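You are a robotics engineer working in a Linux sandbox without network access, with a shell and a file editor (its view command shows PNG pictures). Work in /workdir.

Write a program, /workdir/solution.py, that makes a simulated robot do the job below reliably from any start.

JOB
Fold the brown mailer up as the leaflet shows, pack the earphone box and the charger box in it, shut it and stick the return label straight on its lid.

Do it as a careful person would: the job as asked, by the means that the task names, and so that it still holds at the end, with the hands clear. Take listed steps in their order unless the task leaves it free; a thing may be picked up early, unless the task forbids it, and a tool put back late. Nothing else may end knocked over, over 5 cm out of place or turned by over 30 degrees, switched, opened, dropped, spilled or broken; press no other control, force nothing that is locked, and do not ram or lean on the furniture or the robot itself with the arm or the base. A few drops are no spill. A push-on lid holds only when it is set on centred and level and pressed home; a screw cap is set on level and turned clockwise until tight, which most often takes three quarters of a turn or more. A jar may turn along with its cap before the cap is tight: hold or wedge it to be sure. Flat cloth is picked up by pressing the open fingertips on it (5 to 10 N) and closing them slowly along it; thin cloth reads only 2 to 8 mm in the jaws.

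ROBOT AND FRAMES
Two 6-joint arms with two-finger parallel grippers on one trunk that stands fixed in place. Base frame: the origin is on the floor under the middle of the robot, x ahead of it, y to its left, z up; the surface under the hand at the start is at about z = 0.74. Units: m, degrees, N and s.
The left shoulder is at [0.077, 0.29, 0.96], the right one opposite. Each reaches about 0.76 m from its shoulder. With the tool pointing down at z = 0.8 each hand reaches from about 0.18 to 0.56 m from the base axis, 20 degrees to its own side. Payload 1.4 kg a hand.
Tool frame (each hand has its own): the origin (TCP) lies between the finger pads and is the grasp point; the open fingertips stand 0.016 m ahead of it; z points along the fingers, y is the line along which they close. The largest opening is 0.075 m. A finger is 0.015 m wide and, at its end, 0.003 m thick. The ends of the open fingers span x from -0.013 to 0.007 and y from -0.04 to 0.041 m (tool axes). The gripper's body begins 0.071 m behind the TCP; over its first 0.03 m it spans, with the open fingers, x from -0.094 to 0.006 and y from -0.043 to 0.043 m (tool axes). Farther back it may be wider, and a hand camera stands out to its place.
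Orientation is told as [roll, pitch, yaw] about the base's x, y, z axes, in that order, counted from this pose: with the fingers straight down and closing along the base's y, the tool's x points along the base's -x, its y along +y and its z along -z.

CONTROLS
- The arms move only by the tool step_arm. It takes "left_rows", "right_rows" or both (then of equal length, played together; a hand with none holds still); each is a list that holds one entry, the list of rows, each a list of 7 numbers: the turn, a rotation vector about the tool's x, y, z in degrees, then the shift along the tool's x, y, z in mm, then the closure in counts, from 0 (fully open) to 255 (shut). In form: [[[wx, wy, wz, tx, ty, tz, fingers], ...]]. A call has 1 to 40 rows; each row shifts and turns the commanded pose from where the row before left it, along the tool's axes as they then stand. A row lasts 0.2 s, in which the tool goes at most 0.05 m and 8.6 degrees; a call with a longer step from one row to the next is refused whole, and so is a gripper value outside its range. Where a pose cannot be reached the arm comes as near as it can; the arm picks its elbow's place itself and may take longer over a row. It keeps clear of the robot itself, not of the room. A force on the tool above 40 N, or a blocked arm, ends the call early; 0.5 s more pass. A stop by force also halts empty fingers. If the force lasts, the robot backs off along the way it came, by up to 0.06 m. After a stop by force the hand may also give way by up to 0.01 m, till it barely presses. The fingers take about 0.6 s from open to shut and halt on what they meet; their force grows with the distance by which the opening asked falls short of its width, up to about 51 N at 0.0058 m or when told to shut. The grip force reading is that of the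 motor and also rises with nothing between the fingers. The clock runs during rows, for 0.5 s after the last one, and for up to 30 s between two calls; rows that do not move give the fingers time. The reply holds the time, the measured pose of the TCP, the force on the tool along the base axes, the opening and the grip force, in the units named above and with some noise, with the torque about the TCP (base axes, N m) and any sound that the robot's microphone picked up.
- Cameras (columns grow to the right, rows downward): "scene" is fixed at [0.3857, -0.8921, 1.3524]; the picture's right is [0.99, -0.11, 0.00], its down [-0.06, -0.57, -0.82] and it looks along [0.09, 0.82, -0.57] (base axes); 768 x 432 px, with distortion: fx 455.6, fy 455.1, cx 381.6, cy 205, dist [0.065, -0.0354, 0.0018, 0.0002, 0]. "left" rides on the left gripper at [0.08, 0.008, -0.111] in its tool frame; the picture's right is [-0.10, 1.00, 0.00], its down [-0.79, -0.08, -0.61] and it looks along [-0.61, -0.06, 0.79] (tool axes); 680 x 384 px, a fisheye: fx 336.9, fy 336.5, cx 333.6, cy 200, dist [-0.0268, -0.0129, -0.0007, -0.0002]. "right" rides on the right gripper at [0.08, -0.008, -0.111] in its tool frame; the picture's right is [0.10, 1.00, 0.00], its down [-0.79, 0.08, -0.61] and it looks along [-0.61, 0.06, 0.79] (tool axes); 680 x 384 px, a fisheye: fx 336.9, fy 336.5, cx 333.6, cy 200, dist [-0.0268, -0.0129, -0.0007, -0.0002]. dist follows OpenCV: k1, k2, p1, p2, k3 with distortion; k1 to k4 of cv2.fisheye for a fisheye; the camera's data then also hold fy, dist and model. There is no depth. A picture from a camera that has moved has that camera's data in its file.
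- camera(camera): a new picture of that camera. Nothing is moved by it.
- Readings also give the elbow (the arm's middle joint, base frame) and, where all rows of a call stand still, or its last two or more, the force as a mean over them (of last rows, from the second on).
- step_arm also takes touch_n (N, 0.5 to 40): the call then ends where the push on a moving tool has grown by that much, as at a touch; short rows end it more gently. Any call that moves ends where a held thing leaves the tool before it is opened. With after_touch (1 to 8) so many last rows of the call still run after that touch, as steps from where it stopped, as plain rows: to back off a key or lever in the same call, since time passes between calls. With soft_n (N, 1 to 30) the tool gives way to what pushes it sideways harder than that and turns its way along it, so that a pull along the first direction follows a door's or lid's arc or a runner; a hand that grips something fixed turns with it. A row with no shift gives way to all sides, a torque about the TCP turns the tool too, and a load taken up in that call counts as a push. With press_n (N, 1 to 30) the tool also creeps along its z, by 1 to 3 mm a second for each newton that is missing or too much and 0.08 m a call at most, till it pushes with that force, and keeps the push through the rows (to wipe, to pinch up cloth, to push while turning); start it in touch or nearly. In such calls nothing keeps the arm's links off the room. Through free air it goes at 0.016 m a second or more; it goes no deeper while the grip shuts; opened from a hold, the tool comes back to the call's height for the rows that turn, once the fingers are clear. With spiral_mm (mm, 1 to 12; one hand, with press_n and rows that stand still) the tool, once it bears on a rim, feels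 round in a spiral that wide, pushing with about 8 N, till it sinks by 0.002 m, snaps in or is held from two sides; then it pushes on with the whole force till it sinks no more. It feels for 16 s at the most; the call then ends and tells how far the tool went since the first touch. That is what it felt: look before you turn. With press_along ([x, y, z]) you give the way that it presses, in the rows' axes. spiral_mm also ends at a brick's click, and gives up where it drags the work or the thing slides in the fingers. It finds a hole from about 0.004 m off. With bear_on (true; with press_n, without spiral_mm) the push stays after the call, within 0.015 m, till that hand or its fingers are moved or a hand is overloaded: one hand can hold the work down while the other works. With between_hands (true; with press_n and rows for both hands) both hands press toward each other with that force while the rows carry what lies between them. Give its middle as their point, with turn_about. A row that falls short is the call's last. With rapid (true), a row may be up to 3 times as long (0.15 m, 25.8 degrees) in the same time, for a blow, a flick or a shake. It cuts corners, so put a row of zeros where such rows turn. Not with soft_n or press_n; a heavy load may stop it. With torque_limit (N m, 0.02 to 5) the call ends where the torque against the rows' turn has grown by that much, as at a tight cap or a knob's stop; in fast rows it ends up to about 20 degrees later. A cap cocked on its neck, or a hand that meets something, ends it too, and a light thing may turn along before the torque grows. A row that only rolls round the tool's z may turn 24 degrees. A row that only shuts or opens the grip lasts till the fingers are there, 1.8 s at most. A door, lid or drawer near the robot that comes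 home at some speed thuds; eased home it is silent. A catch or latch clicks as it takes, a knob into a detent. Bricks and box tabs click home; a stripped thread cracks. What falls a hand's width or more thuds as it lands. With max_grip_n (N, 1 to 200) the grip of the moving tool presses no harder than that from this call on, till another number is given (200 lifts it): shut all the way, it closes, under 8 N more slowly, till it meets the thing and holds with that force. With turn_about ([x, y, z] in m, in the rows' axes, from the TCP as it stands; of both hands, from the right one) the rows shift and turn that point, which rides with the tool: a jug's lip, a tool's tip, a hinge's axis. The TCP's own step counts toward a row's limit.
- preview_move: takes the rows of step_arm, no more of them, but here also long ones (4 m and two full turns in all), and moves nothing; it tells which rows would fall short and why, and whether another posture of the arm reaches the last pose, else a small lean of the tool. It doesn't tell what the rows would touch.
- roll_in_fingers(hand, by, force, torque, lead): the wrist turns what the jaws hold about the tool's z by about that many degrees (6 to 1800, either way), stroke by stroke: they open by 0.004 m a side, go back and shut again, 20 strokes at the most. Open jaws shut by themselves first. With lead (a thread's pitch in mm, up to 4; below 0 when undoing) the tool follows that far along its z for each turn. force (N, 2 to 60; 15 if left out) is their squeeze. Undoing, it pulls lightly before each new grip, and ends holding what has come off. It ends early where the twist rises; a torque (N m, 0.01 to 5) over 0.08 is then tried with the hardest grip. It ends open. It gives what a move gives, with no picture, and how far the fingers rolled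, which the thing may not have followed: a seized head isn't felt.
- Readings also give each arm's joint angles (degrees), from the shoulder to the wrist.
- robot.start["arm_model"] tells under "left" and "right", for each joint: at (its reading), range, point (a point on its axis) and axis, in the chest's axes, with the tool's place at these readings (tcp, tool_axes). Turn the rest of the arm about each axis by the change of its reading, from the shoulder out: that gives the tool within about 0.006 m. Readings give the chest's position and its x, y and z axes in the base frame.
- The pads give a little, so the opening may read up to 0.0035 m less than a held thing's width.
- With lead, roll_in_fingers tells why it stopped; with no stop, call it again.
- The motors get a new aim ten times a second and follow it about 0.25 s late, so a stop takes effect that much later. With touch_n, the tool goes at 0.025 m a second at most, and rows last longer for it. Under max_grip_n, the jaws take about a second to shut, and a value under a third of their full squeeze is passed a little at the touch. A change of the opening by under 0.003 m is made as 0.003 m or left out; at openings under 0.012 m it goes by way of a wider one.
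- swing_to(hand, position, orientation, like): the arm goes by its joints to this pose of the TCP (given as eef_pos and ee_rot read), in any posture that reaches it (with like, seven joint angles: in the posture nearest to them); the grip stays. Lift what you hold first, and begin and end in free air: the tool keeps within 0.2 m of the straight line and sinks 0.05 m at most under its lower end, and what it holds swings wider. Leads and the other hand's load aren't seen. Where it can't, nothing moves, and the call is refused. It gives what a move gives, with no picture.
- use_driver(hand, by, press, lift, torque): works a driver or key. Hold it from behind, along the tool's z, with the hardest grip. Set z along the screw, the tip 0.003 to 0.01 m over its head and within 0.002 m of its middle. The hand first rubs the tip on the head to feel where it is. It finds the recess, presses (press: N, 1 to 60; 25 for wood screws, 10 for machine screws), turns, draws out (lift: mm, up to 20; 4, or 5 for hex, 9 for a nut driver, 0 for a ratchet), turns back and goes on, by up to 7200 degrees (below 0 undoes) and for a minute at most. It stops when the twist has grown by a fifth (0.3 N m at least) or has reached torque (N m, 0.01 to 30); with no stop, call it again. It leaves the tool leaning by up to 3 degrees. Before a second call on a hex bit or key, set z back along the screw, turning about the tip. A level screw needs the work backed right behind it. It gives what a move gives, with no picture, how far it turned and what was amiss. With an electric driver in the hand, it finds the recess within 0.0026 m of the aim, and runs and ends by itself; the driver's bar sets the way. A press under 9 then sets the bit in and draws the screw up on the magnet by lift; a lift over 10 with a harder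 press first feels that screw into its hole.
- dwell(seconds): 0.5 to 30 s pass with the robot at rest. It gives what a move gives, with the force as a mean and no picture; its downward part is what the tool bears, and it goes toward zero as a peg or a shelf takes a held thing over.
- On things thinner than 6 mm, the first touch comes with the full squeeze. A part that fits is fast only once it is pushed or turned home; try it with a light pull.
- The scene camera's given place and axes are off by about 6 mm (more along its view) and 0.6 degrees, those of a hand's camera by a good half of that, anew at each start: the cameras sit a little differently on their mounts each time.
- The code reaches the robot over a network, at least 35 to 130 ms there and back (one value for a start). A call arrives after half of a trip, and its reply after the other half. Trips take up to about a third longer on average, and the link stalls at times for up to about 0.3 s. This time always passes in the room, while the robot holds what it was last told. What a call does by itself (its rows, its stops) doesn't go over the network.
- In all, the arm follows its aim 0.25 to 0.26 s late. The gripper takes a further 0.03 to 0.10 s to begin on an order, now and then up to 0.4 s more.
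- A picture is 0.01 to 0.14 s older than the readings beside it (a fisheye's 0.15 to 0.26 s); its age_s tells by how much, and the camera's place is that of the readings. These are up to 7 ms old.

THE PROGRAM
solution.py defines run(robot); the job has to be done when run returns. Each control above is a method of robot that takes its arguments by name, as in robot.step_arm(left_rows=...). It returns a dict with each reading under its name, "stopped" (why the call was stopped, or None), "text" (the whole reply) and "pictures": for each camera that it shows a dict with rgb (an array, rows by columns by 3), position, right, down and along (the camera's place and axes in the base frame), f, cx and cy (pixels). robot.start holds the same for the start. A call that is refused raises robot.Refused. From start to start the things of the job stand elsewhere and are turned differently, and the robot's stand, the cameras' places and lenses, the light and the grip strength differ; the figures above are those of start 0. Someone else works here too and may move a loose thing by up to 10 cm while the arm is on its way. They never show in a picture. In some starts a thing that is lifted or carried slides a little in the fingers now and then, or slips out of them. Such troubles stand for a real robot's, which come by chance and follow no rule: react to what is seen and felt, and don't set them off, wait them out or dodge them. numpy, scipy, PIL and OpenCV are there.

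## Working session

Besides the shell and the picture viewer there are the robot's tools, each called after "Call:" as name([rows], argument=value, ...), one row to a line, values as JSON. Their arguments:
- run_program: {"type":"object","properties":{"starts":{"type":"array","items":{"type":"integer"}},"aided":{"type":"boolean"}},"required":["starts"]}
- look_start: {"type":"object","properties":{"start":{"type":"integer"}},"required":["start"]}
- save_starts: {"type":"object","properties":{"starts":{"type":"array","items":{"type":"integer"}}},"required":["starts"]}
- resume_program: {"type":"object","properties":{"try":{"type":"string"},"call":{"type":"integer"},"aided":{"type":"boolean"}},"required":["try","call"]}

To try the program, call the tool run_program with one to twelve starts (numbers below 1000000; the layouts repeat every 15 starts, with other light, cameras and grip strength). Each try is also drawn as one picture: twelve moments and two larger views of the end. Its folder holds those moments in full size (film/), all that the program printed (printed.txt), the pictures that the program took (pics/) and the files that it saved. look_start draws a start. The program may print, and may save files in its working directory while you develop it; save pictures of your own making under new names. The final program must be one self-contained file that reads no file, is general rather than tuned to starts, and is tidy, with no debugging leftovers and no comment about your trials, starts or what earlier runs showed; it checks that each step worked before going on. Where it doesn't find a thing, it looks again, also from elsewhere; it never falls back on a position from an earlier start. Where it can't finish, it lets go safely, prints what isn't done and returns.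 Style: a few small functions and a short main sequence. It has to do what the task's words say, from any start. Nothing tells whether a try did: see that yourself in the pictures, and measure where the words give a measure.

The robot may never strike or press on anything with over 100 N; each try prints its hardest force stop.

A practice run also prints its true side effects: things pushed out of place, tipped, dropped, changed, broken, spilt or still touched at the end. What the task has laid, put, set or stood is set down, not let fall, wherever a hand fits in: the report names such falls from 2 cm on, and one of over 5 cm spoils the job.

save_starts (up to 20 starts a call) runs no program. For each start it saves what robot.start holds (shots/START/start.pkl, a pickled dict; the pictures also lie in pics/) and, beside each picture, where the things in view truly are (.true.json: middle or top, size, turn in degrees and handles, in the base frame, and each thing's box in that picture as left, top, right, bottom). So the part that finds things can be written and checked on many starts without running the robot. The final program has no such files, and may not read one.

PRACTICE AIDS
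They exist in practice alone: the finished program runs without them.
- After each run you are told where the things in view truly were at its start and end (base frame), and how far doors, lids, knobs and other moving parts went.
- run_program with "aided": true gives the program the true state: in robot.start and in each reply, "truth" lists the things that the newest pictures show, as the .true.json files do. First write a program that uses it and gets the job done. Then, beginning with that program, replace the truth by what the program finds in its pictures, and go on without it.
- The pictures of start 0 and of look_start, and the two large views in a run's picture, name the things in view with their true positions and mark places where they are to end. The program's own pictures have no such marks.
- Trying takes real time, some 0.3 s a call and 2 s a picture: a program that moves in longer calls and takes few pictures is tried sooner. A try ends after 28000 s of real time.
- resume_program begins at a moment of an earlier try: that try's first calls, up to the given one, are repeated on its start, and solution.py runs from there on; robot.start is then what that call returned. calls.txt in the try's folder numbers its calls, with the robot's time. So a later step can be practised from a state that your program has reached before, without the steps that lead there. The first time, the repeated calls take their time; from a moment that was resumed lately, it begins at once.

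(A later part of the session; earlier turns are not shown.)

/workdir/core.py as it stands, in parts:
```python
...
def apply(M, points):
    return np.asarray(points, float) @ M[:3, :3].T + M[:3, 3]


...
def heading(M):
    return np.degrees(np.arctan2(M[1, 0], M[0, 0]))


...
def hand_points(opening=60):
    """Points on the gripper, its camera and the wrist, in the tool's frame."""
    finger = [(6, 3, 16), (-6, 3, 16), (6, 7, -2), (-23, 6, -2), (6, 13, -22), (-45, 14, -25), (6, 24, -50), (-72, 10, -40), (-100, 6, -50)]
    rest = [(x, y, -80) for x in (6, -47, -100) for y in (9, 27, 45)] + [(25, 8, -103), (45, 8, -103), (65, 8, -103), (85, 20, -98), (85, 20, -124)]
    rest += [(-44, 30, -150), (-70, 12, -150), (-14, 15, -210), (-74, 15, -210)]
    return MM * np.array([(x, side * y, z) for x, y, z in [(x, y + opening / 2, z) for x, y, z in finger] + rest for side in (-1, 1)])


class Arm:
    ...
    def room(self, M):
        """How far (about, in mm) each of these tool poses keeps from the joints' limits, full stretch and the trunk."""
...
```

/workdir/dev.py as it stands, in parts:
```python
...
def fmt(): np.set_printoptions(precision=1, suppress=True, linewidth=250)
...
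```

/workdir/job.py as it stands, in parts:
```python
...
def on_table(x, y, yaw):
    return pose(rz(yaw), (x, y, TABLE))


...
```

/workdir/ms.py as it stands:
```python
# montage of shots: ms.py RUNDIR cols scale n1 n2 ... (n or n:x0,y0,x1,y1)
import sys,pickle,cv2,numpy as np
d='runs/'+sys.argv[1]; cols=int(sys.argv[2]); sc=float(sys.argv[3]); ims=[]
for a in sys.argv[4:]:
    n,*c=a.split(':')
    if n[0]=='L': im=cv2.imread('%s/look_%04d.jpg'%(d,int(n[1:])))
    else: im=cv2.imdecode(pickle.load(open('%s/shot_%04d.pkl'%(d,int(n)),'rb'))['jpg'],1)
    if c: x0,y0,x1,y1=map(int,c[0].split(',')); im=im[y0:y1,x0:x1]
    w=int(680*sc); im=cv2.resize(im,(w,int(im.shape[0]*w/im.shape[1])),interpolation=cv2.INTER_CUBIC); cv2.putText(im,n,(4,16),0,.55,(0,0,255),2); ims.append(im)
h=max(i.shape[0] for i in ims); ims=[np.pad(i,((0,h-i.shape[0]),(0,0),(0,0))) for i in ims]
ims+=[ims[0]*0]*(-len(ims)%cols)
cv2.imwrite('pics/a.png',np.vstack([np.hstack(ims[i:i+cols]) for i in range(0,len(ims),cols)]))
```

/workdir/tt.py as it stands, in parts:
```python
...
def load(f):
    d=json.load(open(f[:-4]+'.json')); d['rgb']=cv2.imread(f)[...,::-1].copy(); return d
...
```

```bash
cd /workdir && cat > t14.py <<'E'
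from dev import *
fmt()
J=[pickle.load(open(sorted(glob.glob('runs/085_start%d/state_*.pkl'%n))[6],'rb')) for n in (1014,1008,1002,1001)]
print([ (j.box[:2,3]*1000).round() for j in J],[round(heading(j.box)) for j in J],[sorted(j.done)[-1] for j in J])
P=[on_table(.37,-.2,-90),on_table(.38,-.26,-95),on_table(.41,-.24,-90),on_table(.42,-.22,-95),on_table(.35,-.19,-90)]
j=J[0]
def ev(angle,yaw,pitch,lean,z=10):
    u,n=arc(angle); x,y=38*u-5*n
    out=[]
    for h in j.hands:
        out.append(np.array([h.room(h.at(90+x,58.5-y,z,yaw,pitch,lean,box=B)[0]) for B in P]))
    h=j.right; M=h.at(90+x,58.5-y,z,yaw,pitch,lean,box=np.eye(4))[0]
    p=apply(M,hand_points(0))/MM
    ok=(p[:,2]>30)&(p[:,0]<150)&(p[:,2]<230)
    wall=np.degrees(np.arctan2(p[ok,2],p[ok,1]-56.5)).min()
    return out,wall,-M[:3,2],p[:,2].min()
for a,*o in EARS['back']:
    print(a,o,*ev(a,*o))
for a in (158,):
  for yaw in (-45,-20,0,30,60):
    for pitch,lean in ((8,40),(8,25),(15,15),(20,5),(5,10),(25,20)):
        print(a,yaw,pitch,lean,*ev(a,yaw,pitch,lean))
E
python3 t14.py
```

```text
[array([ 339., -178.]), array([ 379., -255.]), array([ 343., -181.]), array([ 373., -196.])] [-90, -93, -90, -90] ['stand the front wall up', 'stand the front wall up', 'stand the front wall up', 'stand the front wall up']
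-40 [-20, 4, 45] [array([113.7,  53.7,  63.5,  40.9, 113.2]), array([81.1, 80.8, 64.4, 81.8, 81.2])] 64.24637599943611 [ 0.6 -0.3  0.7] 7.903342294248423
-10 [-20, -10, 48] [array([91.2, 34.5, 46.1, 16.2, 91.3]), array([45.7, 27.6,  3.1, 29. , 56.3])] 72.97342988322949 [ 0.7 -0.1  0.7] 6.318149143375522
20 [-30, -10, 48] [array([102.5,  82.8,  93.3,  67.7, 102.1]), array([75.2, 63.3, 51. , 74.2, 75.2])] 102.23513497772683 [ 0.7 -0.2  0.7] 6.318149143375522
50 [-40, -8, 42] [array([78.9, 81. , 77.3, 92.2, 77.8]), array([86. , 85.9, 85.9, 86.6, 77.8])] 113.93101950787182 [ 0.6 -0.3  0.7] 6.699786058121979
80 [-45, -5, 40] [array([62.8, 66. , 62.3, 76.9, 61.4]), array([81.7, 80.5, 92.3, 95.3, 61.7])] 95.71808007341106 [ 0.5 -0.4  0.8] 7.237072515718498
105 [-45, 0, 40] [array([56.6, 60.5, 56.9, 71.1, 54.2]), array([74.2, 75.6, 97.4, 94.2, 54.2])] 98.80842650667796 [ 0.5 -0.5  0.8] 8.07163717094038
130 [-45, 6, 40] [array([51.1, 55.7, 52. , 66. , 49.2]), array([62.9, 72.3, 90.2, 81. , 51.9])] 92.52708761507282 [ 0.4 -0.5  0.8] 8.11167389515736
158 [-45, 8, 40] [array([50.2, 54.7, 51.1, 64.7, 48.2]), array([63. , 71.2, 89.4, 82. , 52.1])] 79.55899917757107 [ 0.4 -0.5  0.8] 8.124943561251428
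158 -45 8 40 [array([50.2, 54.7, 51.1, 64.7, 48.2]), array([63. , 71.2, 89.4, 82. , 52.1])] 79.55899917757107 [ 0.4 -0.5  0.8] 8.124943561251428
158 -45 8 25 [array([49.5, 17.3, 21.1, 22.5, 47.5]), array([ 81.3,  87.4, 106.5, 102.6,  70.5])] 69.95185683286736 [ 0.2 -0.4  0.9] 8.795212047350974
158 -45 15 15 [array([ 29.7, -28.7, -25.9, -20.2,  41.8]), array([ 85.1,  88.3, 107.3, 107.6,  75.2])] 71.16419639656851 [-0.  -0.4  0.9] 9.348542864692437
158 -45 20 5 [array([-19.4, -76.9, -74.8, -66.4,  -0.2]), array([ 96.1,  96.8, 115.6, 119.9,  86.8])] 68.7147875470136 [-0.2 -0.3  0.9] 9.90889209846783
158 -45 5 10 [array([ 11.9, -48.7, -44.3, -44.7,  32.4]), array([111.2, 115.5, 113.9, 115.3, 100.2])] 59.73522274410886 [ 0.1 -0.2  1. ] 9.521971292587926
158 -45 25 20 [array([ 34.9, -13.8, -12.9,  -0.5,  32. ]), array([61.8, 63.8, 81.5, 83.2, 52.7])] 82.12680102173874 [-0.1 -0.5  0.9] 9.17250520100655
158 -20 8 40 [array([98.1, 53.6, 59.8, 51.6, 78.6]), array([95.1, 92.7, 93. , 96.9, 78.7])] 51.15960951419873 [ 0.6 -0.3  0.8] 8.124943561251428
158 -20 8 25 [array([63.3,  1.4,  6.9,  2.1, 84.3]), array([105.7, 109.7, 124.1, 128.3,  87.3])] 53.10596817590138 [ 0.3 -0.3  0.9] 8.795212047350974
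158 -20 15 15 [array([ 34.4, -25.5, -21.6, -20.1,  54.6]), array([ 95.8, 100.2, 120.1, 118.8,  81.3])] 59.97906252195368 [ 0.1 -0.3  0.9] 9.348542864692437
158 -20 20 5 [array([ -1.9, -60. , -57.5, -50.8,  17.5]), array([ 94.2,  96. , 115. , 117.8,  79.1])] 63.1099843482247 [-0.  -0.3  0.9] 9.90889209846783
158 -20 5 10 [array([ -3.2, -64.4, -59.5, -62. ,  17.6]), array([115.3, 111.9, 101.5, 103.9, 103.8])] 48.559635101571324 [ 0.1 -0.1  1. ] 9.521971292587926
158 -20 25 20 [array([68.3, 10.1, 12.6, 18.7, 63.5]), array([69.7, 74.1, 92.5, 90.9, 59.6])] 71.36310720363926 [ 0.1 -0.5  0.9] 9.17250520100655
158 0 8 40 [array([ 78.6,  14.7,  22.4,   8.6, 100.5]), array([89.8, 90. , 82. , 90. , 89.8])] 40.39315623488925 [ 0.6 -0.1  0.8] 8.124943561251428
158 0 8 25 [array([ 37.6, -25.2, -18.8, -27.1,  59. ]), array([114.1, 105.8,  94.4, 104.1, 106.1])] 45.2602108939674 [ 0.4 -0.1  0.9] 8.795212047350974
158 0 15 15 [array([ 27.6, -33.2, -28.6, -30. ,  48.2]), array([107.8, 112.4, 122.7, 127.8,  91.3])] 54.508786509933564 [ 0.2 -0.3  0.9] 9.348542864692437
158 0 20 5 [array([  7. , -51.8, -48.8, -44. ,  26.8]), array([ 96.3,  98.8, 118.3, 119.8,  81.7])] 60.58658930746354 [ 0.1 -0.3  0.9] 9.90889209846783
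158 0 5 10 [array([-19.8, -81.3, -76.1, -79.4,   1.1]), array([104.9, 101.2,  90. ,  92.6, 110.8])] 44.78561550337176 [ 0.2 -0.1  1. ] 9.521971292587926
158 0 25 20 [array([72.6, 12.5, 16.4, 17.4, 73. ]), array([ 83.3,  89.2, 108.5, 104.8,  72.5])] 64.07037900036993 [ 0.3 -0.4  0.9] 9.17250520100655
158 30 8 40 [array([ -3. , -67.8, -58.8, -77.4,  19.3]), array([40.6, 29.5,  9.4, 23.8, 51. ])] 29.476439997534733 [0.6 0.2 0.8] 8.124943561251428
158 30 8 25 [array([-15.7, -79.1, -72.1, -82.7,   6. ]), array([72.7, 65.1, 50.7, 58.9, 80.8])] 40.378660443456525 [0.4 0.1 0.9] 8.795212047350974
158 30 15 15 [array([  3.3, -58.5, -53.1, -57.5,  24.3]), array([109.4, 103.2,  92.1,  98.4, 111.5])] 52.4668549074137 [ 0.3 -0.1  0.9] 9.348542864692437
158 30 20 5 [array([  9.8, -50. , -46.2, -44.4,  30. ]), array([104.6, 108.1, 125.2, 128.6,  92.6])] 61.85727957016159 [ 0.2 -0.3  0.9] 9.90889209846783
158 30 5 10 [array([ -47. , -108.6, -103.4, -106.5,  -26.1]), array([89. , 85.6, 73.5, 75.4, 95.3])] 46.18286526067414 [0.2 0.  1. ] 9.521971292587926
158 30 25 20 [array([53. , -9.1, -3.5, -8.9, 74.1]), array([111.8, 110.1, 110. , 112.7,  97.1])] 57.60097335116019 [ 0.5 -0.2  0.9] 9.17250520100655
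158 60 8 40 [array([ -93.7, -158.4, -149.8, -166.1,  -71.5]), array([ -8.1, -16.6, -52. , -47.7,   5. ])] 28.49529651962072 [0.4 0.5 0.8] 8.124943561251428
158 60 8 25 [array([ -73.1, -136.4, -129.6, -138.9,  -51.5]), array([40.2, 34.8, 17.3, 21.1, 48.9])] 40.85738539674735 [0.3 0.3 0.9] 8.795212047350974
158 60 15 15 [array([-31. , -93.1, -87.4, -92.9,  -9.8]), array([79.5, 73.9, 61.2, 66.5, 86.7])] 52.86311631554677 [0.3 0.1 0.9] 9.348542864692437
158 60 20 5 [array([  0.3, -60.4, -56. , -56.7,  20.8]), array([115.1, 109.5,  99.2, 104.7, 106.2])] 63.7770508980884 [ 0.3 -0.1  0.9] 9.90889209846783
158 60 5 10 [array([ -70.8, -131.9, -127.2, -128.6,  -50.1]), array([76.3, 73.8, 61.5, 61.9, 82.6])] 50.767730190797664 [0.2 0.1 1. ] 9.521971292587926
158 60 25 20 [array([  9.2, -54. , -47.2, -56.8,  30.7]), array([80.8, 71.8, 58.9, 69.5, 88.8])] 53.80626763124151 [0.5 0.1 0.9] 9.17250520100655
```

```bash
cd /workdir && ls runs/085_start1012 | grep shot_03 | tr '\n' ' '; python3 ms.py 085_start1012 3 1 322 336 345 369 376 379; grep -E '^(338|339|340|341|37[0-9]|38[0-9]|39[0-3]) ' runs/085_start1012/trace.txt | cut -c1-170; grep -h '^half' runs/08[345]*/log.txt | grep ' l tip' | cut -c20-50 | tr '\n' ' '
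```

```text
shot_0303.pkl shot_0309.pkl shot_0312.pkl shot_0315.pkl shot_0322.pkl shot_0324.pkl shot_0329.pkl shot_0333.pkl shot_0336.pkl shot_0345.pkl shot_0347.pkl shot_0363.pkl shot_0366.pkl shot_0369.pkl shot_0376.pkl shot_0379.pkl shot_0382.pkl shot_0397.pkl 338 556.3 step move l tip [203.1 -71.7  -1.1] goal [202.3 -72.6   0.3] F [ 0.7 -1.   2.8] op 45.5 q [ 35.  27. 126.  17. 115.  75.]
339 557.1 step move l tip [204.  -73.1   7.5] goal [202.4 -72.9  12.2] F [ 0.1  1.  -2. ] op 45.5 q [ 35.  26. 126.  19. 115.  75.]
340 560.3 step move l tip [170.  -65.8  95.2] goal [ 31.1 -31.1  99.8] F [1.  0.1 0.1] op 0.0 q [ 39.  16. 115.  37. 114.  70.]
341 562.8 step move l tip [ 31.6 -31.3  98.9] goal [ 31.1 -31.1  99.8] F [ 2.5 -2.1 -0.1] op 0.0 q [ 52.  31.  93.  33. 107.  40.]
341 562.8 step move r tip [394.6 -12.6 213.9] goal [394.7 -12.8 214.6] F [-1.  -2.  -0.6] op 24.4 q [-30.   6.  99.  65.  86. -29.]
370 602.2 step move l tip [ 187.2 -105.6    0.2] goal [ 187.6 -102.8    0.9] F [-0.5 -0.4  0.4] op 62.2 q [ 41.  24. 131.  18. 116.  83.]
371 604.0 step move l tip [ 186.8 -105.     0.2] goal [ 187.6 -102.8    0.9] F [-0.3 -0.4  1.3] op 45.9 q [ 41.  24. 131.  18. 116.  83.]
372 605.1 step move l tip [ 187.4 -103.9   12.4] goal [ 187.7 -103.    12.8] F [-0.7  1.4 -1.1] op 45.9 q [ 41.  22. 130.  21. 116.  83.]
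373 608.7 step move l tip [ 33.5 -34.5  95.3] goal [ 31.1 -31.1  99.8] F [ 2.8 -1.8  0.6] op 46.6 q [ 52.  31.  93.  34. 107.  41.]
374 609.5 step move l tip [ 33.6 -34.3  95.4] goal [ 31.1 -31.1  99.8] F [ 1.1 -0.9 -1.3] op 46.6 q [ 52.  31.  93.  34. 107.  41.]
375 610.4 step move l tip [ 33.6 -34.2  95.4] goal [ 31.1 -31.1  99.8] F [ 1.  -1.5 -0.4] op 46.6 q [ 52.  31.  93.  34. 107.  41.]
377 612.8 step move l tip [ 33.2 -33.9  97.1] goal [ 31.1 -31.1  99.5] F [ 3.4 -1.4 -1.4] op 46.6 q [ 57.  53.  54.  57. 113.  61.]
378 613.6 step move l tip [ 33.1 -34.   97.3] goal [ 31.1 -31.1  99.5] F [ 3.8 -1.6 -1.1] op 46.6 q [ 57.  53.  54.  57. 113.  61.]
380 615.9 step move l tip [ 33.4 -33.2  96. ] goal [ 30.1 -30.6  99.1] F [ 5.2 -1.4 -0.8] op 46.6 q [ 59.  67.  31.  57. 114.  67.]
381 616.7 step move l tip [ 33.1 -33.1  96.3] goal [ 30.1 -30.6  99.1] F [ 3.  -0.8 -1.9] op 46.6 q [ 60.  67.  31.  57. 114.  67.]
383 618.9 step move l tip [ 57.  -31.9  95.6] goal [ 28.7 -30.4 100.3] F [ 3.3 -0.1 -0.2] op 46.6 q [ 61.  70.  31.  41. 116.  71.]
384 620.1 step move l tip [ 57.  -32.   95.7] goal [452.1  13.   99. ] F [2.4 0.2 0. ] op 46.6 q [ 61.  70.  31.  41. 116.  71.]
385 625.0 step move l tip [ 68.4 -29.5  79.9] goal [ 57.2 -32.   95.2] F [ 5.1 -0.2 -0.8] op 46.6 q [ 61.  70.  33.  41. 117.  71.]
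386 626.1 step move l tip [ 66.3 -30.9  79.6] goal [ 57.  -32.   95.7] F [-2.2 -0.   0.4] op 60.7 q [ 61.  70.  34.  41. 117.  71.]
387 628.2 step move l tip [ 93.6 -65.9 158. ] goal [ 88.2 -66.5 173.1] F [-1.4 -0.3  0.3] op 60.7 q [ 65.  56.  42.  47. 119.  74.]
388 632.9 step move l tip [638.   78.4 219.8] goal [632.   85.  212.1] F [ 0.3 -1.2 -0.9] op 74.7 q [ -5.  -6. 109.  63.  92.  -4.]
389 633.7 step move r tip [  -7.8 -170.9  213.2] goal [  -7.1 -170.8  213.8] F [1.2 1.  1. ] op 75.1 q [ -9.  -3. 109.  63.  89.  -9.]
390 634.8 step move r tip [  -7.8 -170.9  213.2] goal [  -7.1 -170.8  213.8] F [-0.2  0.3  0.7] op 75.1 q [ -9.  -3. 109.  63.  89.  -9.]
391 636.8 step move r tip [ -11.3 -181.2  307. ] goal [ -11.6 -182.   307.8] F [-0.8 -1.  -2. ] op 75.1 q [-10.  -2.  86.  85.  89.  -9.]
392 639.5 step move r tip [ 199.1 -254.5  212.1] goal [ 198.6 -254.   214.4] F [-2.9 -0.8 -1.7] op 75.1 q [-45.  21.  80.  70.  83. -45.]
393 643.4 step move l tip [93.8 -5.5 97.3] goal [ 82.3  -5.8 112.1] F [ 5.5 -0.9 -0.9] op 23.7 q [ 60.  67.  33.  48. 125.  76.]
[162.3  -2.9  95.6] goal [169.5 [165.6  -2.3  93. ] goal [169.5 [164.1  -2.5  95.3] goal [169.6 [164.9  -1.1  96.4] goal [169.6 [164.6  -3.5  94.2] goal [169.5 [166.6  -0.8  96.5] goal [169.6 [164.4  -4.8  92.7] goal [169.6 [163.8  -1.8  97.6] goal [169.5 [165.5  -1.4  94.7] goal [169.5 [163.9  -2.9  91.8] goal [169.4 [166.1  -2.7  91.2] goal [169.4 [163.5  -3.6  93.4] goal [169.5 [166.8   1.6  96. ] goal [169.6 [162.8  -1.8  98.5] goal [169.5 [161.5   2.   95.1] goal [169.5 [167.2  -1.7  92.9] goal [169.5 
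```

View /workdir/pics/a.png

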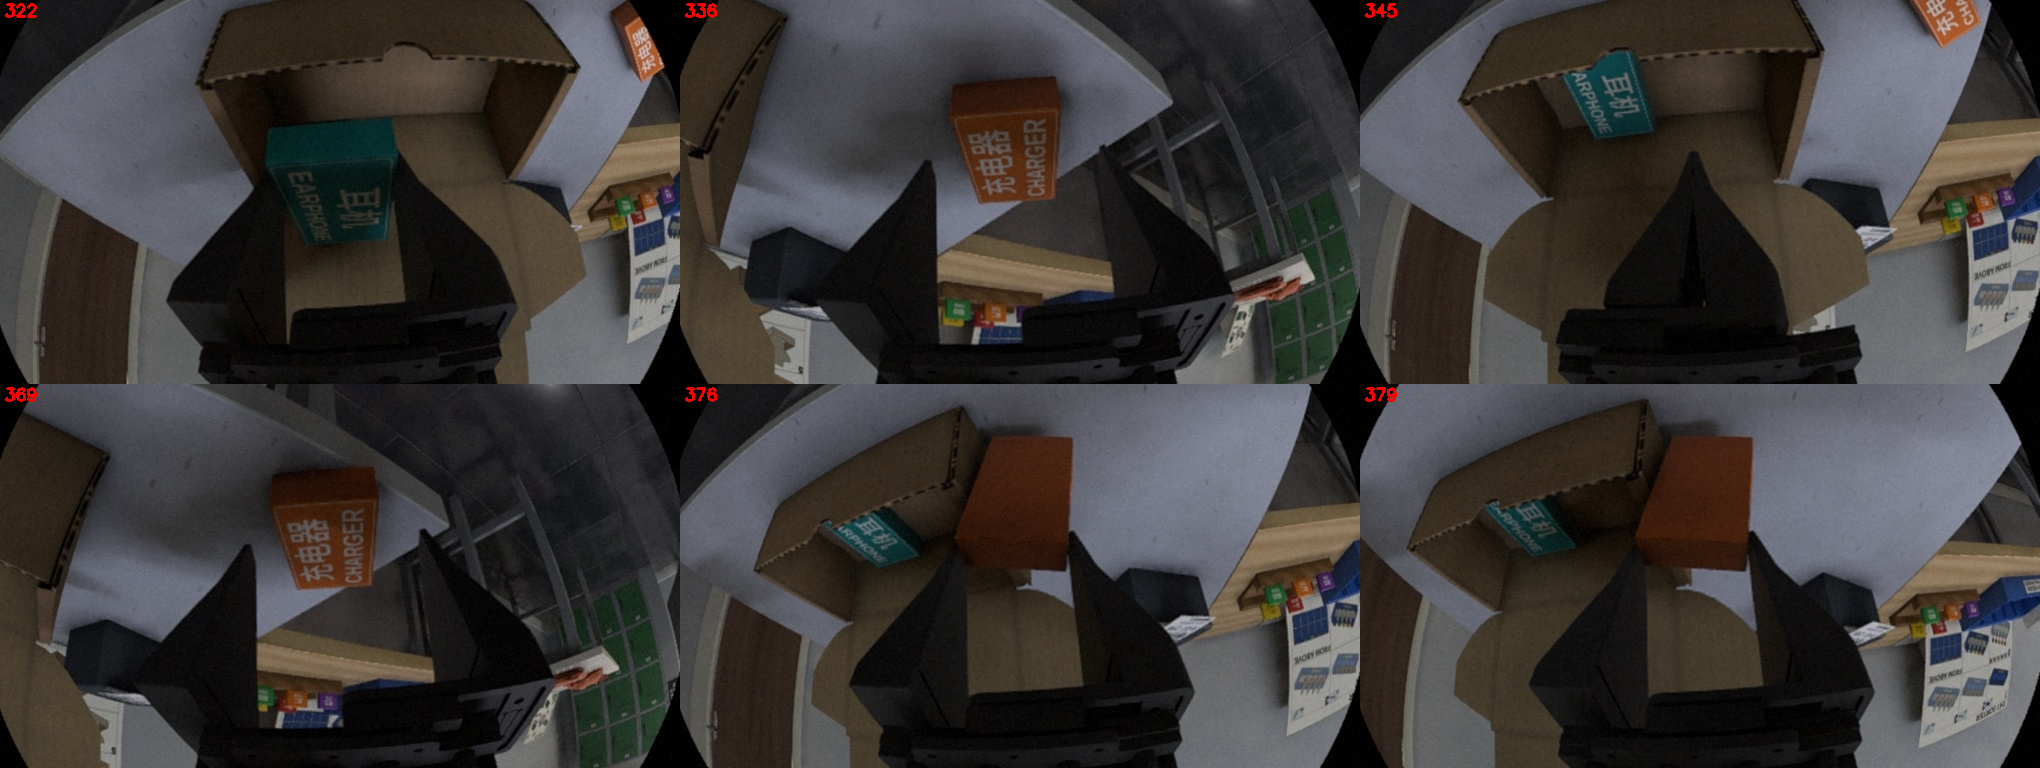

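```bash
cd /workdir && cat see.py | sed -n 1,110p; grep 'in hand\|packed' runs/08[2-5]*/log.txt | cut -c9-200 | sed 's/log.txt: *//' ; grep -B8 -A3 'slipped out' runs/082_start236/log.txt | cut -c1-200
```

```text
from model import *

# ---------------------------------------------------------------- finding things
BOXES = {'earphone box': (50, 88, 18), 'charger box': (46, 80, 20)}
LABEL = (60, 85, 75)
WORKPLACE = (.1, -.65), (.95, .5)


def from_above(picture, height, corners, cell):
    """The picture laid out on a level this many mm over the table: the cells' places and colours."""
    xs, ys = (np.arange(a, b, cell * MM) for a, b in zip(*corners))
    grid = np.stack(np.meshgrid(xs, ys, [TABLE + height * MM], indexing='ij'), -1)[:, :, 0]
    pixels = project(picture, picture['pose'], grid.reshape(-1, 3)).reshape(len(xs), len(ys), 2)
    return grid, sample(picture['rgb'], pixels)


def table_colour(picture):
    """The colour in which this camera shows the bare table, the bluest of the large light surfaces."""
    rgb = cv2.GaussianBlur(picture['rgb'].astype(np.float32), (0, 0), 2)
    seen = from_above({**picture, 'rgb': rgb, 'pose': camera_pose(picture)}, 0, ((.34, -.38), (.64, .15)), 5)[1].reshape(-1, 3)
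    seen = seen[np.isfinite(seen[:, 0])]
    seen = seen if len(seen) > 500 else rgb[::8, ::8].reshape(-1, 3)
    seen = seen[seen.sum(1) > .55 * np.percentile(seen.sum(1), 90)]
    seen = seen[np.abs(brownness(seen) - np.percentile(brownness(seen), 12)) < .03]
    return (np.median(seen / seen.sum(1, keepdims=True), 0) * np.percentile(seen.sum(1), 70)).astype(np.float32)


def likeness(name, rgb, cell):
    """How much each cell looks like the thing, from -1 to 1; 0 where nothing can be told."""
    def shaped(image, how, size):
        return cv2.morphologyEx(np.nan_to_num(image, nan=-1), how, np.ones((size // cell | 1,) * 2))

    r, g, b = np.moveaxis(rgb / (rgb.sum(-1, keepdims=True) + .1), -1, 0)
    bright = rgb.mean(-1)
    if name == 'mailer':
        like = np.minimum(r - b - .08, .3 - r + b) * 30 * (bright > .3)
    elif name == 'label':
        like = shaped(np.minimum((bright - .65) * 4, (.12 - np.abs(r - b)) * 20), cv2.MORPH_CLOSE, 4)
        like *= shaped(bright, cv2.MORPH_OPEN, 28) < np.maximum(.6, .7 * shaped(bright, cv2.MORPH_CLOSE, 8))
    elif name == 'stuck label':
        like = shaped((.08 - np.abs(r - b)) * 25, cv2.MORPH_CLOSE, 6)
    else:
        like = np.minimum(g - r - .07, .12 - np.abs(g - b)) * 25 if name == 'earphone box' else np.minimum(r - b - .26, r - g - .16) * 25
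        like = shaped(like, cv2.MORPH_CLOSE, 14)
    return np.where(np.isfinite(bright), like.clip(-1, 1), 0).astype(np.float32)


def match(grid, image, outlines, yaws, ring):
    """The score and the pose at which the outlines (mm, by yaw) hold the most of the image, and a ring round them the least."""
    cell, best = (grid[1, 0, 0] - grid[0, 0, 0]) / MM, (-1, None)
    for yaw in yaws:
        polygons = outlines(yaw)
        half = int((max(np.abs(p).max() for p in polygons) + ring) / cell) + 1
        inside = np.zeros((2 * half + 1,) * 2, np.uint8)
        for p in polygons:
            cv2.fillPoly(inside, [np.rint((p[:, ::-1] / cell + half) * 16).astype(np.int32)], 1, shift=4)
        around = (cv2.distanceTransform(1 - inside, cv2.DIST_L2, 3) * cell <= ring) - inside
        stencil = np.float32(inside - 1. * around)
        fit = cv2.filter2D(image, -1, stencil / np.abs(stencil).sum(), borderType=cv2.BORDER_CONSTANT)
        if fit.max() > best[0]:
            best = fit.max(), pose(rz(yaw), (*grid.reshape(-1, 3)[fit.argmax(), :2], TABLE))
    return best


def rectangle(width, length, z=0):
    return np.array([(x * width / 2, y * length / 2, z) for x, y in ((1, 1), (1, -1), (-1, -1), (-1, 1))])


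def cast(picture, place, points, height):
    """Where the camera sees points (mm, from this place on the table) on a level of this height."""
    eye = (picture['pose'] - place)[:3, 3] / MM
    return (eye + (points - eye) * (eye[2] - height) / np.maximum(eye[2] - points[:, 2:], .3 * eye[2]))[:, :2]


def find_mailer(picture, angles, near=None, turned=24):
    """The score and the pose of the mailer: anywhere, or turned about like this pose."""
    grid, rgb = from_above(picture, 0, ((0, -.75), (.95, .45)), 6)
    panels = [apply(M, np.pad(PANELS[name][3], ((0, 0), (0, 1))) * MM) / MM for name, M in fold(angles).items()]
    yaws = range(0, 360, 4) if near is None else heading(near) + np.arange(-turned, turned + 1, 3)
    for _ in range(1 + bool(angles)):
        place = pose(p=(.4, -.15, TABLE)) if near is None else near
        score, near = match(grid, likeness('mailer', rgb, 6), lambda yaw: [cast(picture, place, p @ rz(yaw).T, 0) for p in panels], yaws, 25)
    return score, near


def find(picture, name, corners=WORKPLACE):
    """The score and the pose of a small box or of the label; its Y runs along the thing, away from the robot."""
    width, length, height = BOXES.get(name, LABEL)
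    grid, rgb = from_above(picture, height, corners, 3)
    _, found = match(grid, likeness(name, rgb, 3), lambda yaw: [(rectangle(width, length) @ rz(yaw).T)[:, :2]], range(-180, 0, 9), 15)
    body = np.r_[rectangle(width, length, height), rectangle(width, length, 0 if name in BOXES else height)]

    def silhouette(yaw):
        return [cv2.convexHull(np.float32(cast(picture, found, body @ rz(yaw).T, height)))[:, 0]]

    grid, rgb = from_above(picture, height, (found[:2, 3] - .09, found[:2, 3] + .09), 1)
    return match(grid, likeness(name, rgb, 1), silhouette, heading(found) + np.arange(-10, 11), 12)


def find_edge(pictures, outward, span, turns):
    """The frame, with X outward, of the nearest long straight line where the bare table ends; None if there is none."""
    found = []
    for yaw in outward + np.array(turns):
        F = pose(rz(yaw), (.47, -.1, 0))
        votes = 0
        for picture in pictures:
            grid, rgb = from_above({**picture, 'pose': inv(F) @ picture['pose']}, 0, ((span[0] - .02, -.25), (span[1], .25)), 3)
            rgb = cv2.blur(rgb, (3, 1))
            inner, outer = rgb[:-4], rgb[4:]
            bare = (np.abs(brownness(inner)) < .025) & (inner.mean(-1) > .55)
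_start234/405 in hand earphone box 0.68 [-0.6 -2.1  4.2] -0.1 is [341. -69. 843.] yaw -7.0 tilt 0 z [0.834, 0.853] true [351. -42.] -95.0
_start234/410 packed earphone box 0.75 [29.1 21.4] is [356. -71. 752.] yaw -6.0 tilt 0 z [0.743, 0.761] true [351. -43.] -95.0
_start234/426 in hand charger box 0.57 [ 3.4 11.5  0.1] 2.9 is [352.  -7. 848.] yaw 174.0 tilt 1 z [0.837, 0.859] true [351. -43.] -95.0
_start234/431 packed charger box 0.54 [-32.1  12.6] is [358.  -8. 753.] yaw 174.0 tilt 0 z [0.743, 0.763] true [350. -43.] -96.0
_start236/351 in hand earphone box 0.67 [-0.3  2.9  2.1] 2.2 is [380. -94. 844.] yaw 170.0 tilt 1 z [0.835, 0.854] true [389. -65.] -100.0
_start236/356 packed earphone box 0.71 [28.3 18.2] is [390. -93. 752.] yaw 169.0 tilt 0 z [0.743, 0.761] true [389. -65.] -100.0
_start236/374 in hand charger box 0.22 [-57.1 -45.2  -1.7] 14.2 is [492. 100. 750.] yaw -165.0 tilt 0 z [0.74, 0.76] true [389. -65.] -100.0
_start236/407 in hand charger box 0.56 [-1.   2.1  1.3] -6.6 is [391. -34. 846.] yaw 168.0 tilt 1 z [0.836, 0.856] true [387. -78.] -104.0
_start236/412 packed charger box 0.74 [-32.9  20.4] is [401. -47. 753.] yaw 164.0 tilt 0 z [0.743, 0.763] true [387. -78.] -104.0
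_start247/369 in hand earphone box 0.66 [-1.2 -5.7  4.2] 1.2 is [378. -89. 842.] yaw 169.0 tilt 0 z [0.833, 0.851] true [389. -61.] -100.0
_start247/374 packed earphone box 0.77 [28.7 22.9] is [392. -90. 752.] yaw 169.0 tilt 0 z [0.743, 0.761] true [389. -62.] -100.0
_start247/390 in hand charger box 0.57 [0.6 2.5 0.6] 0.3 is [393. -29. 845.] yaw 169.0 tilt 1 z [0.835, 0.856] true [389. -62.] -100.0
_start247/395 packed charger box 0.75 [-36.9  14.9] is [402. -26. 753.] yaw 169.0 tilt 0 z [0.743, 0.763] true [389. -61.] -101.0
_start300/386 in hand earphone box 0.63 [-0.7 -4.7  5.4] 4.2 is [372. -82. 840.] yaw 170.0 tilt 1 z [0.831, 0.85] true [380. -54.] -100.0
_start300/391 packed earphone box 0.78 [28.2 25.2] is [388. -83. 752.] yaw 170.0 tilt 0 z [0.743, 0.761] true [383. -54.] -100.0
_start300/407 in hand charger box 0.61 [2.  5.5 3.2] 2.2 is [381. -25. 847.] yaw 170.0 tilt 1 z [0.836, 0.857] true [383. -54.] -100.0
_start300/412 packed charger box 0.67 [-33.8  19.6] is [391. -20. 753.] yaw 170.0 tilt 0 z [0.743, 0.763] true [382. -54.] -100.0
_start301/354 in hand earphone box 0.70 [-0.5  5.5  2.1] -0.3 is [373. -90. 846.] yaw 170.0 tilt 0 z [0.837, 0.855] true [384. -64.] -101.0
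_start301/359 packed earphone box 0.68 [28.7 19. ] is [382. -92. 752.] yaw 169.0 tilt 0 z [0.743, 0.761] true [384. -65.] -101.0
_start301/375 in hand charger box 0.57 [-0.1 -7.2  4.3] 8.3 is [386. -32. 842.] yaw 171.0 tilt 1 z [0.831, 0.853] true [384. -65.] -101.0
_start301/380 packed charger box 0.81 [-33.2  22.1] is [403. -34. 753.] yaw 169.0 tilt 0 z [0.743, 0.763] true [384. -65.] -101.0
_start302/401 in hand earphone box 0.68 [-1.2  2.8  3.1] -1.5 is [368. -47. 845.] yaw -1.0 tilt 1 z [0.835, 0.854] true [375. -22.] -91.0
_start302/406 packed earphone box 0.71 [27.9 17.8] is [380. -50. 752.] yaw -1.0 tilt 0 z [0.743, 0.761] true [375. -23.] -91.0
_start302/422 in hand charger box 0.59 [-0.3 -0.2  1.7] 5.3 is [372.  12. 845.] yaw 2.0 tilt 2 z [0.833, 0.856] true [375. -23.] -91.0
_start302/427 packed charger box 0.64 [-35.9  26.5] is [385.  14. 753.] yaw 1.0 tilt 0 z [0.743, 0.763] true [375. -22.] -91.0
_start305/427 in hand earphone box 0.65 [-2.6 -4.3  2.7] 0.2 is [ 410. -142.  843.] yaw 169.0 tilt 0 z [0.834, 0.852] true [ 422. -106.] -100.0
_start305/432 packed earphone box 0.79 [29.8 21.7] is [ 431. -135.  752.] yaw 169.0 tilt 0 z [0.743, 0.761] true [ 426. -106.] -100.0
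_start305/448 in hand charger box 0.57 [-3.5 -5.4  5.2] -4.6 is [426. -75. 843.] yaw -12.0 tilt 1 z [0.832, 0.853] true [ 426. -106.] -100.0
_start305/453 packed charger box 0.87 [-32.3  20.1] is [446. -76. 753.] yaw -12.0 tilt 0 z [0.743, 0.763] true [ 426. -106.] -100.0
_start306/440 in hand earphone box 0.70 [-0.4  0.4 -1.2] 1.2 is [354. -65. 846.] yaw -4.0 tilt 3 z [0.834, 0.857] true [360. -35.] -94.0
_start306/445 packed earphone box 0.75 [28.1 21.8] is [365. -62. 752.] yaw -4.0 tilt 0 z [0.743, 0.761] true [360. -35.] -94.0
_start306/462 in hand charger box 0.52 [2.8 1.1 2.6] -0.5 is [354.  -2. 846.] yaw -7.0 tilt 0 z [0.835, 0.856] true [360. -35.] -94.0
_start306/467 packed charger box 0.59 [-33.4  16.9] is [367.   1. 753.] yaw -7.0 tilt 0 z [0.743, 0.763] true [359. -34.] -95.0
_start308/340 in hand earphone box 0.69 [ 1.3 -6.3  3.5] -1.3 is [348. -74. 843.] yaw -6.0 tilt 0 z [0.834, 0.853] true [358. -44.] -95.0
_start308/345 packed earphone box 0.77 [29.2 26.2] is [363. -72. 752.] yaw -6.0 tilt 0 z [0.743, 0.761] true [358. -44.] -95.0
_start308/361 in hand charger box 0.55 [1.4 5.4 0.8] 5.1 is [359. -12. 846.] yaw -3.0 tilt 1 z [0.835, 0.856] true [358. -44.] -95.0
_start308/366 packed charger box 0.58 [-35.5  17.9] is [366.  -7. 753.] yaw -4.0 tilt 0 z [0.743, 0.763] true [358. -44.] -95.0
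_start1000/312 in hand earphone box 0.67 [-0.4  0.8  3.7] 0.9  
_start1000/317 packed earphone box 0.73 [28.6 19.7]  
_start1000/333 in hand charger box 0.62 [ 1.6 -5.   0.5] 1.2  
_start1000/338 packed charger box 0.69 [-34.3  18.2]  
_start1001/358 in hand earphone box 0.68 [-1.5 -1.3  2.5] 1.1  
_start1001/363 packed earphone box 0.74 [27.8 24.6]  
_start1001/379 in hand charger box 0.57 [2.3 1.1 1. ] 3.1  
_start1001/384 packed charger box 0.73 [-35.2  19.7]  
_start1002/352 in hand earphone box 0.60 [-4.3  2.5  0.1] 1.9  
_start1002/357 packed earphone box 0.67 [33.2 29.9]  
_start1002/386 in hand charger box 0.51 [-1.4 -0.3  3.2] -2.2  
_start1002/392 packed charger box 0.60 [-34.2  17.6]  
_start1003/364 in hand earphone box 0.66 [-1.7 -0.7  3.9] 0.7  
_start1003/369 packed earphone box 0.79 [28.7 21.9]  
_start1003/401 in hand charger box 0.61 [ 1.8 -0.4  1.7] -0.0  
_start1003/406 packed charger box 0.69 [-33.3  15.9]  
_start1008/356 in hand earphone box 0.69 [-0.5 -2.2  1.8] -2.3  
_start1008/361 packed earphone box 0.76 [26.2 24.7]  
_start1008/378 in hand charger box 0.59 [-2.1 -4.2  2.1] -4.7  
_start1008/383 packed charger box 0.75 [-35.2  21.6]  
_start1009/300 in hand earphone box 0.66 [-1.2 -0.7  2.7] 4.0  
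_start1009/305 packed earphone box 0.79 [29.  25.2]  
_start1009/343 in hand charger box 0.54 [1.9 0.5 1.4] 1.2  
_start1009/348 packed charger box 0.72 [-33.   20.8]  
_start1012/324 in hand earphone box 0.69 [-1.  -0.4  2.6] 2.4  
_start1012/329 packed earphone box 0.79 [28.7 25.8]  
_start1012/347 in hand charger box 0.18 [-0.6 26.8 -3.5] 24.0  
  360 find charger box 0.92 [535. 120.] -70 is [544. 114. 750.] yaw -161.0 tilt 0 z [0.74, 0.76]
  363 find charger box 0.92 [535. 119.] -70 is [544. 114. 750.] yaw -161.0 tilt 0 z [0.74, 0.76]
gripped  365 l tip [188.7  93.1  -0.5] goal [188.8  94.7   1.2] F [0.6 0.9 1.8] op 45.4
  366 travel cost 82 (plain 1008) [189.  95.  13.] [239. -58. 215.] [ 31. -48. 100.]
  NOTE 367 529.2 ['stopped in row 5 (left hand): the held thing left the tool; the commanded pose is now the measured one']
DESYNC   370 l tip [ 32.1 -32.7  98.3] goal [ 31.1 -31.1  99.8] F [ 0.7 -1.5 -0.6] op 0.0
look 372 l  178 0.94 d [-1.4  0.3  1.5] box [388. -61.] -99 true [389. -65.] -100.0 lid -1(-0)
  374 in hand charger box 0.22 [-57.1 -45.2  -1.7] 14.2 is [492. 100. 750.] yaw -165.0 tilt 0 z [0.74, 0.76] true [389. -65.] -100.0
!! FAILED 374 the charger box has slipped out ['pack:392', 'require:85']
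  ANG failed 377 ([0.389, -0.065, 0.741], -100.0, 0) back=89
== failure resume at 373 t 538.0
  377 travel cost 152 (plain 1233) [ 30. -31. 100.] [238. -51. 215.] [189.  94.  98.]
```

```bash
cd /workdir && for n in 1001 1002; do grep -B7 -A14 '!! FAILED' runs/085_start$n/log.txt | cut -c1-230; done; grep -E '^(29[5-8]) ' runs/085_start1001/trace.txt | cut -c1-170;  grep -E '^(28[7-9]|290) ' runs/085_start1002/trace.txt | cut -c1-170; grep -h 'NOTE' runs/085*/log.txt | grep -v 'click\|left the tool' | cut -c1-200
```

```text
  NOTE 288 453.7 ['heard: click, click']
press    288 l tip [89.3 -7.3 17.3] goal [95.5 -6.  20. ] F [-1.7 -0.2 13.2] op 9.5
== DONE fold the left side (cpu 8) resume at 293 t 461.9
look 296 r  120 0.58 d [ 0.  -0.9 -1.3] box [ 391. -139.] -105  back 86(?) Router -0(?)
  296 best pose [ 400. -140.] -100 cost 0 now 24 room 22 @1 clear 83 support 32 free 94
  NOTE 297 468.7 ["right hand out of reach, approached as far as the arm can: row 2 (row 2: the arm would meet the robot's body; short by 0.009 m and 2.0 degrees)"]
  NOTE 298 469.5 ["right hand out of reach, approached as far as the arm can: row 1 (row 1: the arm would meet the robot's body; short by 0.016 m and 6.0 degrees)"]
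!! FAILED 298 a place is out of reach ['fold_right_side:345', 'raise_side:265', 'move:40', 'move:147']
== failure resume at 298 t 469.5
  NOTE 304 479.2 ["right hand out of reach, approached as far as the arm can: row 1 (row 1: the arm would meet the robot's body; short by 0.018 m and 6.0 degrees)"]
DESYNC   306 l tip [ 81.1  -7.1 111.4] goal [ 83.1  -6.  111.8] F [ 1.  -2.9 -1.5] op 24.0
look 308 l  85 0.53 d [-1.9  9.3 -0.4] box [ 394. -137.] -98  
DESYNC   312 r tip [247.4  -8.2  99.4] goal [249.9  -6.2 104.6] F [-0.2 -1.4  0.1] op 0.0
look 314 r  120 0.57 d [4.8 0.3 0.1] box [ 400. -135.] -100  back 87(?) Router -0(?)
  314 best pose [ 400. -140.] -100 cost 0 now 0 room 20 @7 clear 83 support 32 free 94
half     318 r tip [166.5  -6.   88.7] goal [169.3  -6.5  86.6] F [1.6 2.2 0.1] op 0.0
span     320 r tip [ 88.9 -11.9  54.9] goal [95. -6. 55.] F [2.5 0.2 1.7] op 64.0
astride  324 r tip [88.  -8.  42.2] goal [95. -6. 42.] F [ 0.9 -1.5  3.2] op 50.0
astride  327 r tip [89.8 -3.3 21.5] goal [95. -6. 20.] F [-2.4  0.1  0.4] op 25.7
squeeze  329 r tip [90.8 -3.6 24.6] goal [95.5 -6.  22. ] F [-3.1  1.5 -2. ] op 8.5
  NOTE 331 518.2 ['heard: click, click']
press    331 r tip [90.2 -6.1 21.3] goal [95.5 -6.  20. ] F [-0.6 -1.1 12.6] op 9.2
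press    279 l tip [93.6  0.6 28.5] goal [93.6  0.6 28.5] F [-1.4  1.3  0.4] op 9.2
== DONE fold the left side (cpu 7) resume at 284 t 474.0
DESYNC   286 r tip [250.1  -8.5 104.1] goal [250.   -5.9 105.1] F [-0.6 -0.2  1.1] op 0.0
look 288 r  143 0.73 d [-1.3 -2.5  0.2] box [ 405. -242.] -115  back 87(?) Router 0(?)
  288 best pose [ 440. -240.] -110 cost 0 now 54 room 15 @1 clear 184 support 121 free 128
  NOTE 289 482.5 ["right hand out of reach, approached as far as the arm can: row 4 (row 4: the arm would meet the robot's body; short by 0.012 m and 3.0 degrees)"]
  NOTE 290 483.3 ["right hand out of reach, approached as far as the arm can: row 1 (row 1: the arm would meet the robot's body; short by 0.02 m and 6.0 degrees)"]
!! FAILED 290 a place is out of reach ['fold_right_side:345', 'raise_side:265', 'move:40', 'move:147']
== failure resume at 290 t 483.3
  NOTE 296 494.0 ["right hand out of reach, approached as far as the arm can: row 1 (row 1: the arm would meet the robot's body; short by 0.025 m and 7.0 degrees)"]
DESYNC   299 l tip [ 80.9  -9.2 110.5] goal [ 83.1  -6.  111.8] F [ 1.7 -2.5  0.7] op 24.1
look 301 l  83 0.47 d [-9.4  3.   1.4] box [ 443. -232.] -109  
DESYNC   305 r tip [254.   -4.9 100.7] goal [249.9  -6.2 104.7] F [-0.9 -1.4 -0.2] op 0.0
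look 307 r  134 0.72 d [-3.5  5.9  0.4] box [ 439. -233.] -110  back 87(?) Router 1(?)
  307 best pose [ 440. -240.] -110 cost 0 now 0 room 15 @1 clear 184 support 121 free 128
half     311 r tip [168.   -6.6  90.6] goal [169.3  -6.4  86.7] F [ 1.4  1.4 -2. ] op 0.0
span     313 r tip [ 90.8 -13.8  54.5] goal [95. -6. 55.] F [2.4 0.7 1.7] op 63.6
astride  317 r tip [87.  -7.6 40.5] goal [95. -6. 42.] F [ 1.1 -1.9  1.9] op 50.0
astride  320 r tip [89.7 -2.7 20.2] goal [95. -6. 20.] F [-1.2  1.8 -0.4] op 24.4
squeeze  322 r tip [89.8 -3.  23.3] goal [95.5 -6.  22. ] F [-2.6  1.2 -3.4] op 8.5
  NOTE 324 535.9 ['heard: click, click']
press    324 r tip [90.1 -5.2 20.2] goal [95.5 -6.  20. ] F [-1.2 -2.3 14.6] op 9.6
295 464.9 step move r tip [250.8  -5.6 105.3] goal [250.1  -5.9 105.1] F [0.3 1.2 0.4] op 0.0 q [-48.   7. 141.  16.  39. -12.]
297 468.7 step move l tip [ 91.3 -11.1  51.1] goal [91.9 -7.2 84.3] F [-0.  -0.1 -1.8] op 8.5 q [ 50.  39.  95.  14. 109.  35.]
297 468.7 step move r tip [248.9 -35.7  90.9] goal [251.8  -5.9  19.1] F [0.5 0.1 0.7] op 0.0 q [-46.   9. 142.  13.  41. -12.]
298 469.5 step move l tip [ 90.8 -11.6  55.4] goal [91.9 -7.2 84.3] F [-1.   1.5 -1.7] op 8.5 q [ 50.  38.  95.  15. 109.  35.]
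298 469.5 step move r tip [248.9 -35.7  90.9] goal [251.8  -5.9  19.1] F [-0.1 -0.4  1. ] op 0.0 q [-46.   9. 142.  13.  41. -12.]
287 477.9 swin view r tip [250.1  -7.5 104.6] goal [250.   -5.9 105.1] F [ 0.5 -0.2  0.4] op 0.0 q [-63.  15. 132.  29.  37. -21.]
289 482.5 step move l tip [ 98.5 -20.   68.3] goal [ 92.8 -11.8  84.3] F [-0.2 -1.  -1.3] op 8.5 q [ 50.  61.  50.  41. 104.  28.]
289 482.5 step move r tip [256.6 -47.7  74.7] goal [251.8  -6.   19.1] F [ 0.5 -0.9  0.1] op 0.0 q [-57.  16. 135.  15.  43. -16.]
290 483.3 step move l tip [ 98.2 -19.5  69. ] goal [ 92.8 -11.8  84.3] F [ 1.3 -2.2 -0.1] op 8.5 q [ 50.  61.  50.  41. 104.  29.]
290 483.3 step move r tip [255.6 -47.   73.1] goal [251.8  -6.   19.1] F [1.4 0.7 0.7] op 0.0 q [-57.  16. 135.  15.  44. -16.]
  NOTE 297 468.7 ["right hand out of reach, approached as far as the arm can: row 2 (row 2: the arm would meet the robot's body; short by 0.009 m and 2.0 degrees)"]
  NOTE 298 469.5 ["right hand out of reach, approached as far as the arm can: row 1 (row 1: the arm would meet the robot's body; short by 0.016 m and 6.0 degrees)"]
  NOTE 304 479.2 ["right hand out of reach, approached as far as the arm can: row 1 (row 1: the arm would meet the robot's body; short by 0.018 m and 6.0 degrees)"]
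  NOTE 289 482.5 ["right hand out of reach, approached as far as the arm can: row 4 (row 4: the arm would meet the robot's body; short by 0.012 m and 3.0 degrees)"]
  NOTE 290 483.3 ["right hand out of reach, approached as far as the arm can: row 1 (row 1: the arm would meet the robot's body; short by 0.02 m and 6.0 degrees)"]
  NOTE 296 494.0 ["right hand out of reach, approached as far as the arm can: row 1 (row 1: the arm would meet the robot's body; short by 0.025 m and 7.0 degrees)"]
  NOTE 383 618.9 ['left hand out of reach, approached as far as the arm can: row 3 (row 3: the arm would meet the other arm; short by 0.021 m and 6.0 degrees)']
  NOTE 384 620.1 ['left hand out of reach, approached as far as the arm can: row 1 (row 1: the arm would meet the other arm; short by 0.018 m and 3.0 degrees)']
  NOTE 79 107.5 ["left hand out of reach, approached as far as the arm can: row 3 (row 3: the arm would meet the robot's body; short by 0.004 m and 0.0 degrees)"]
```

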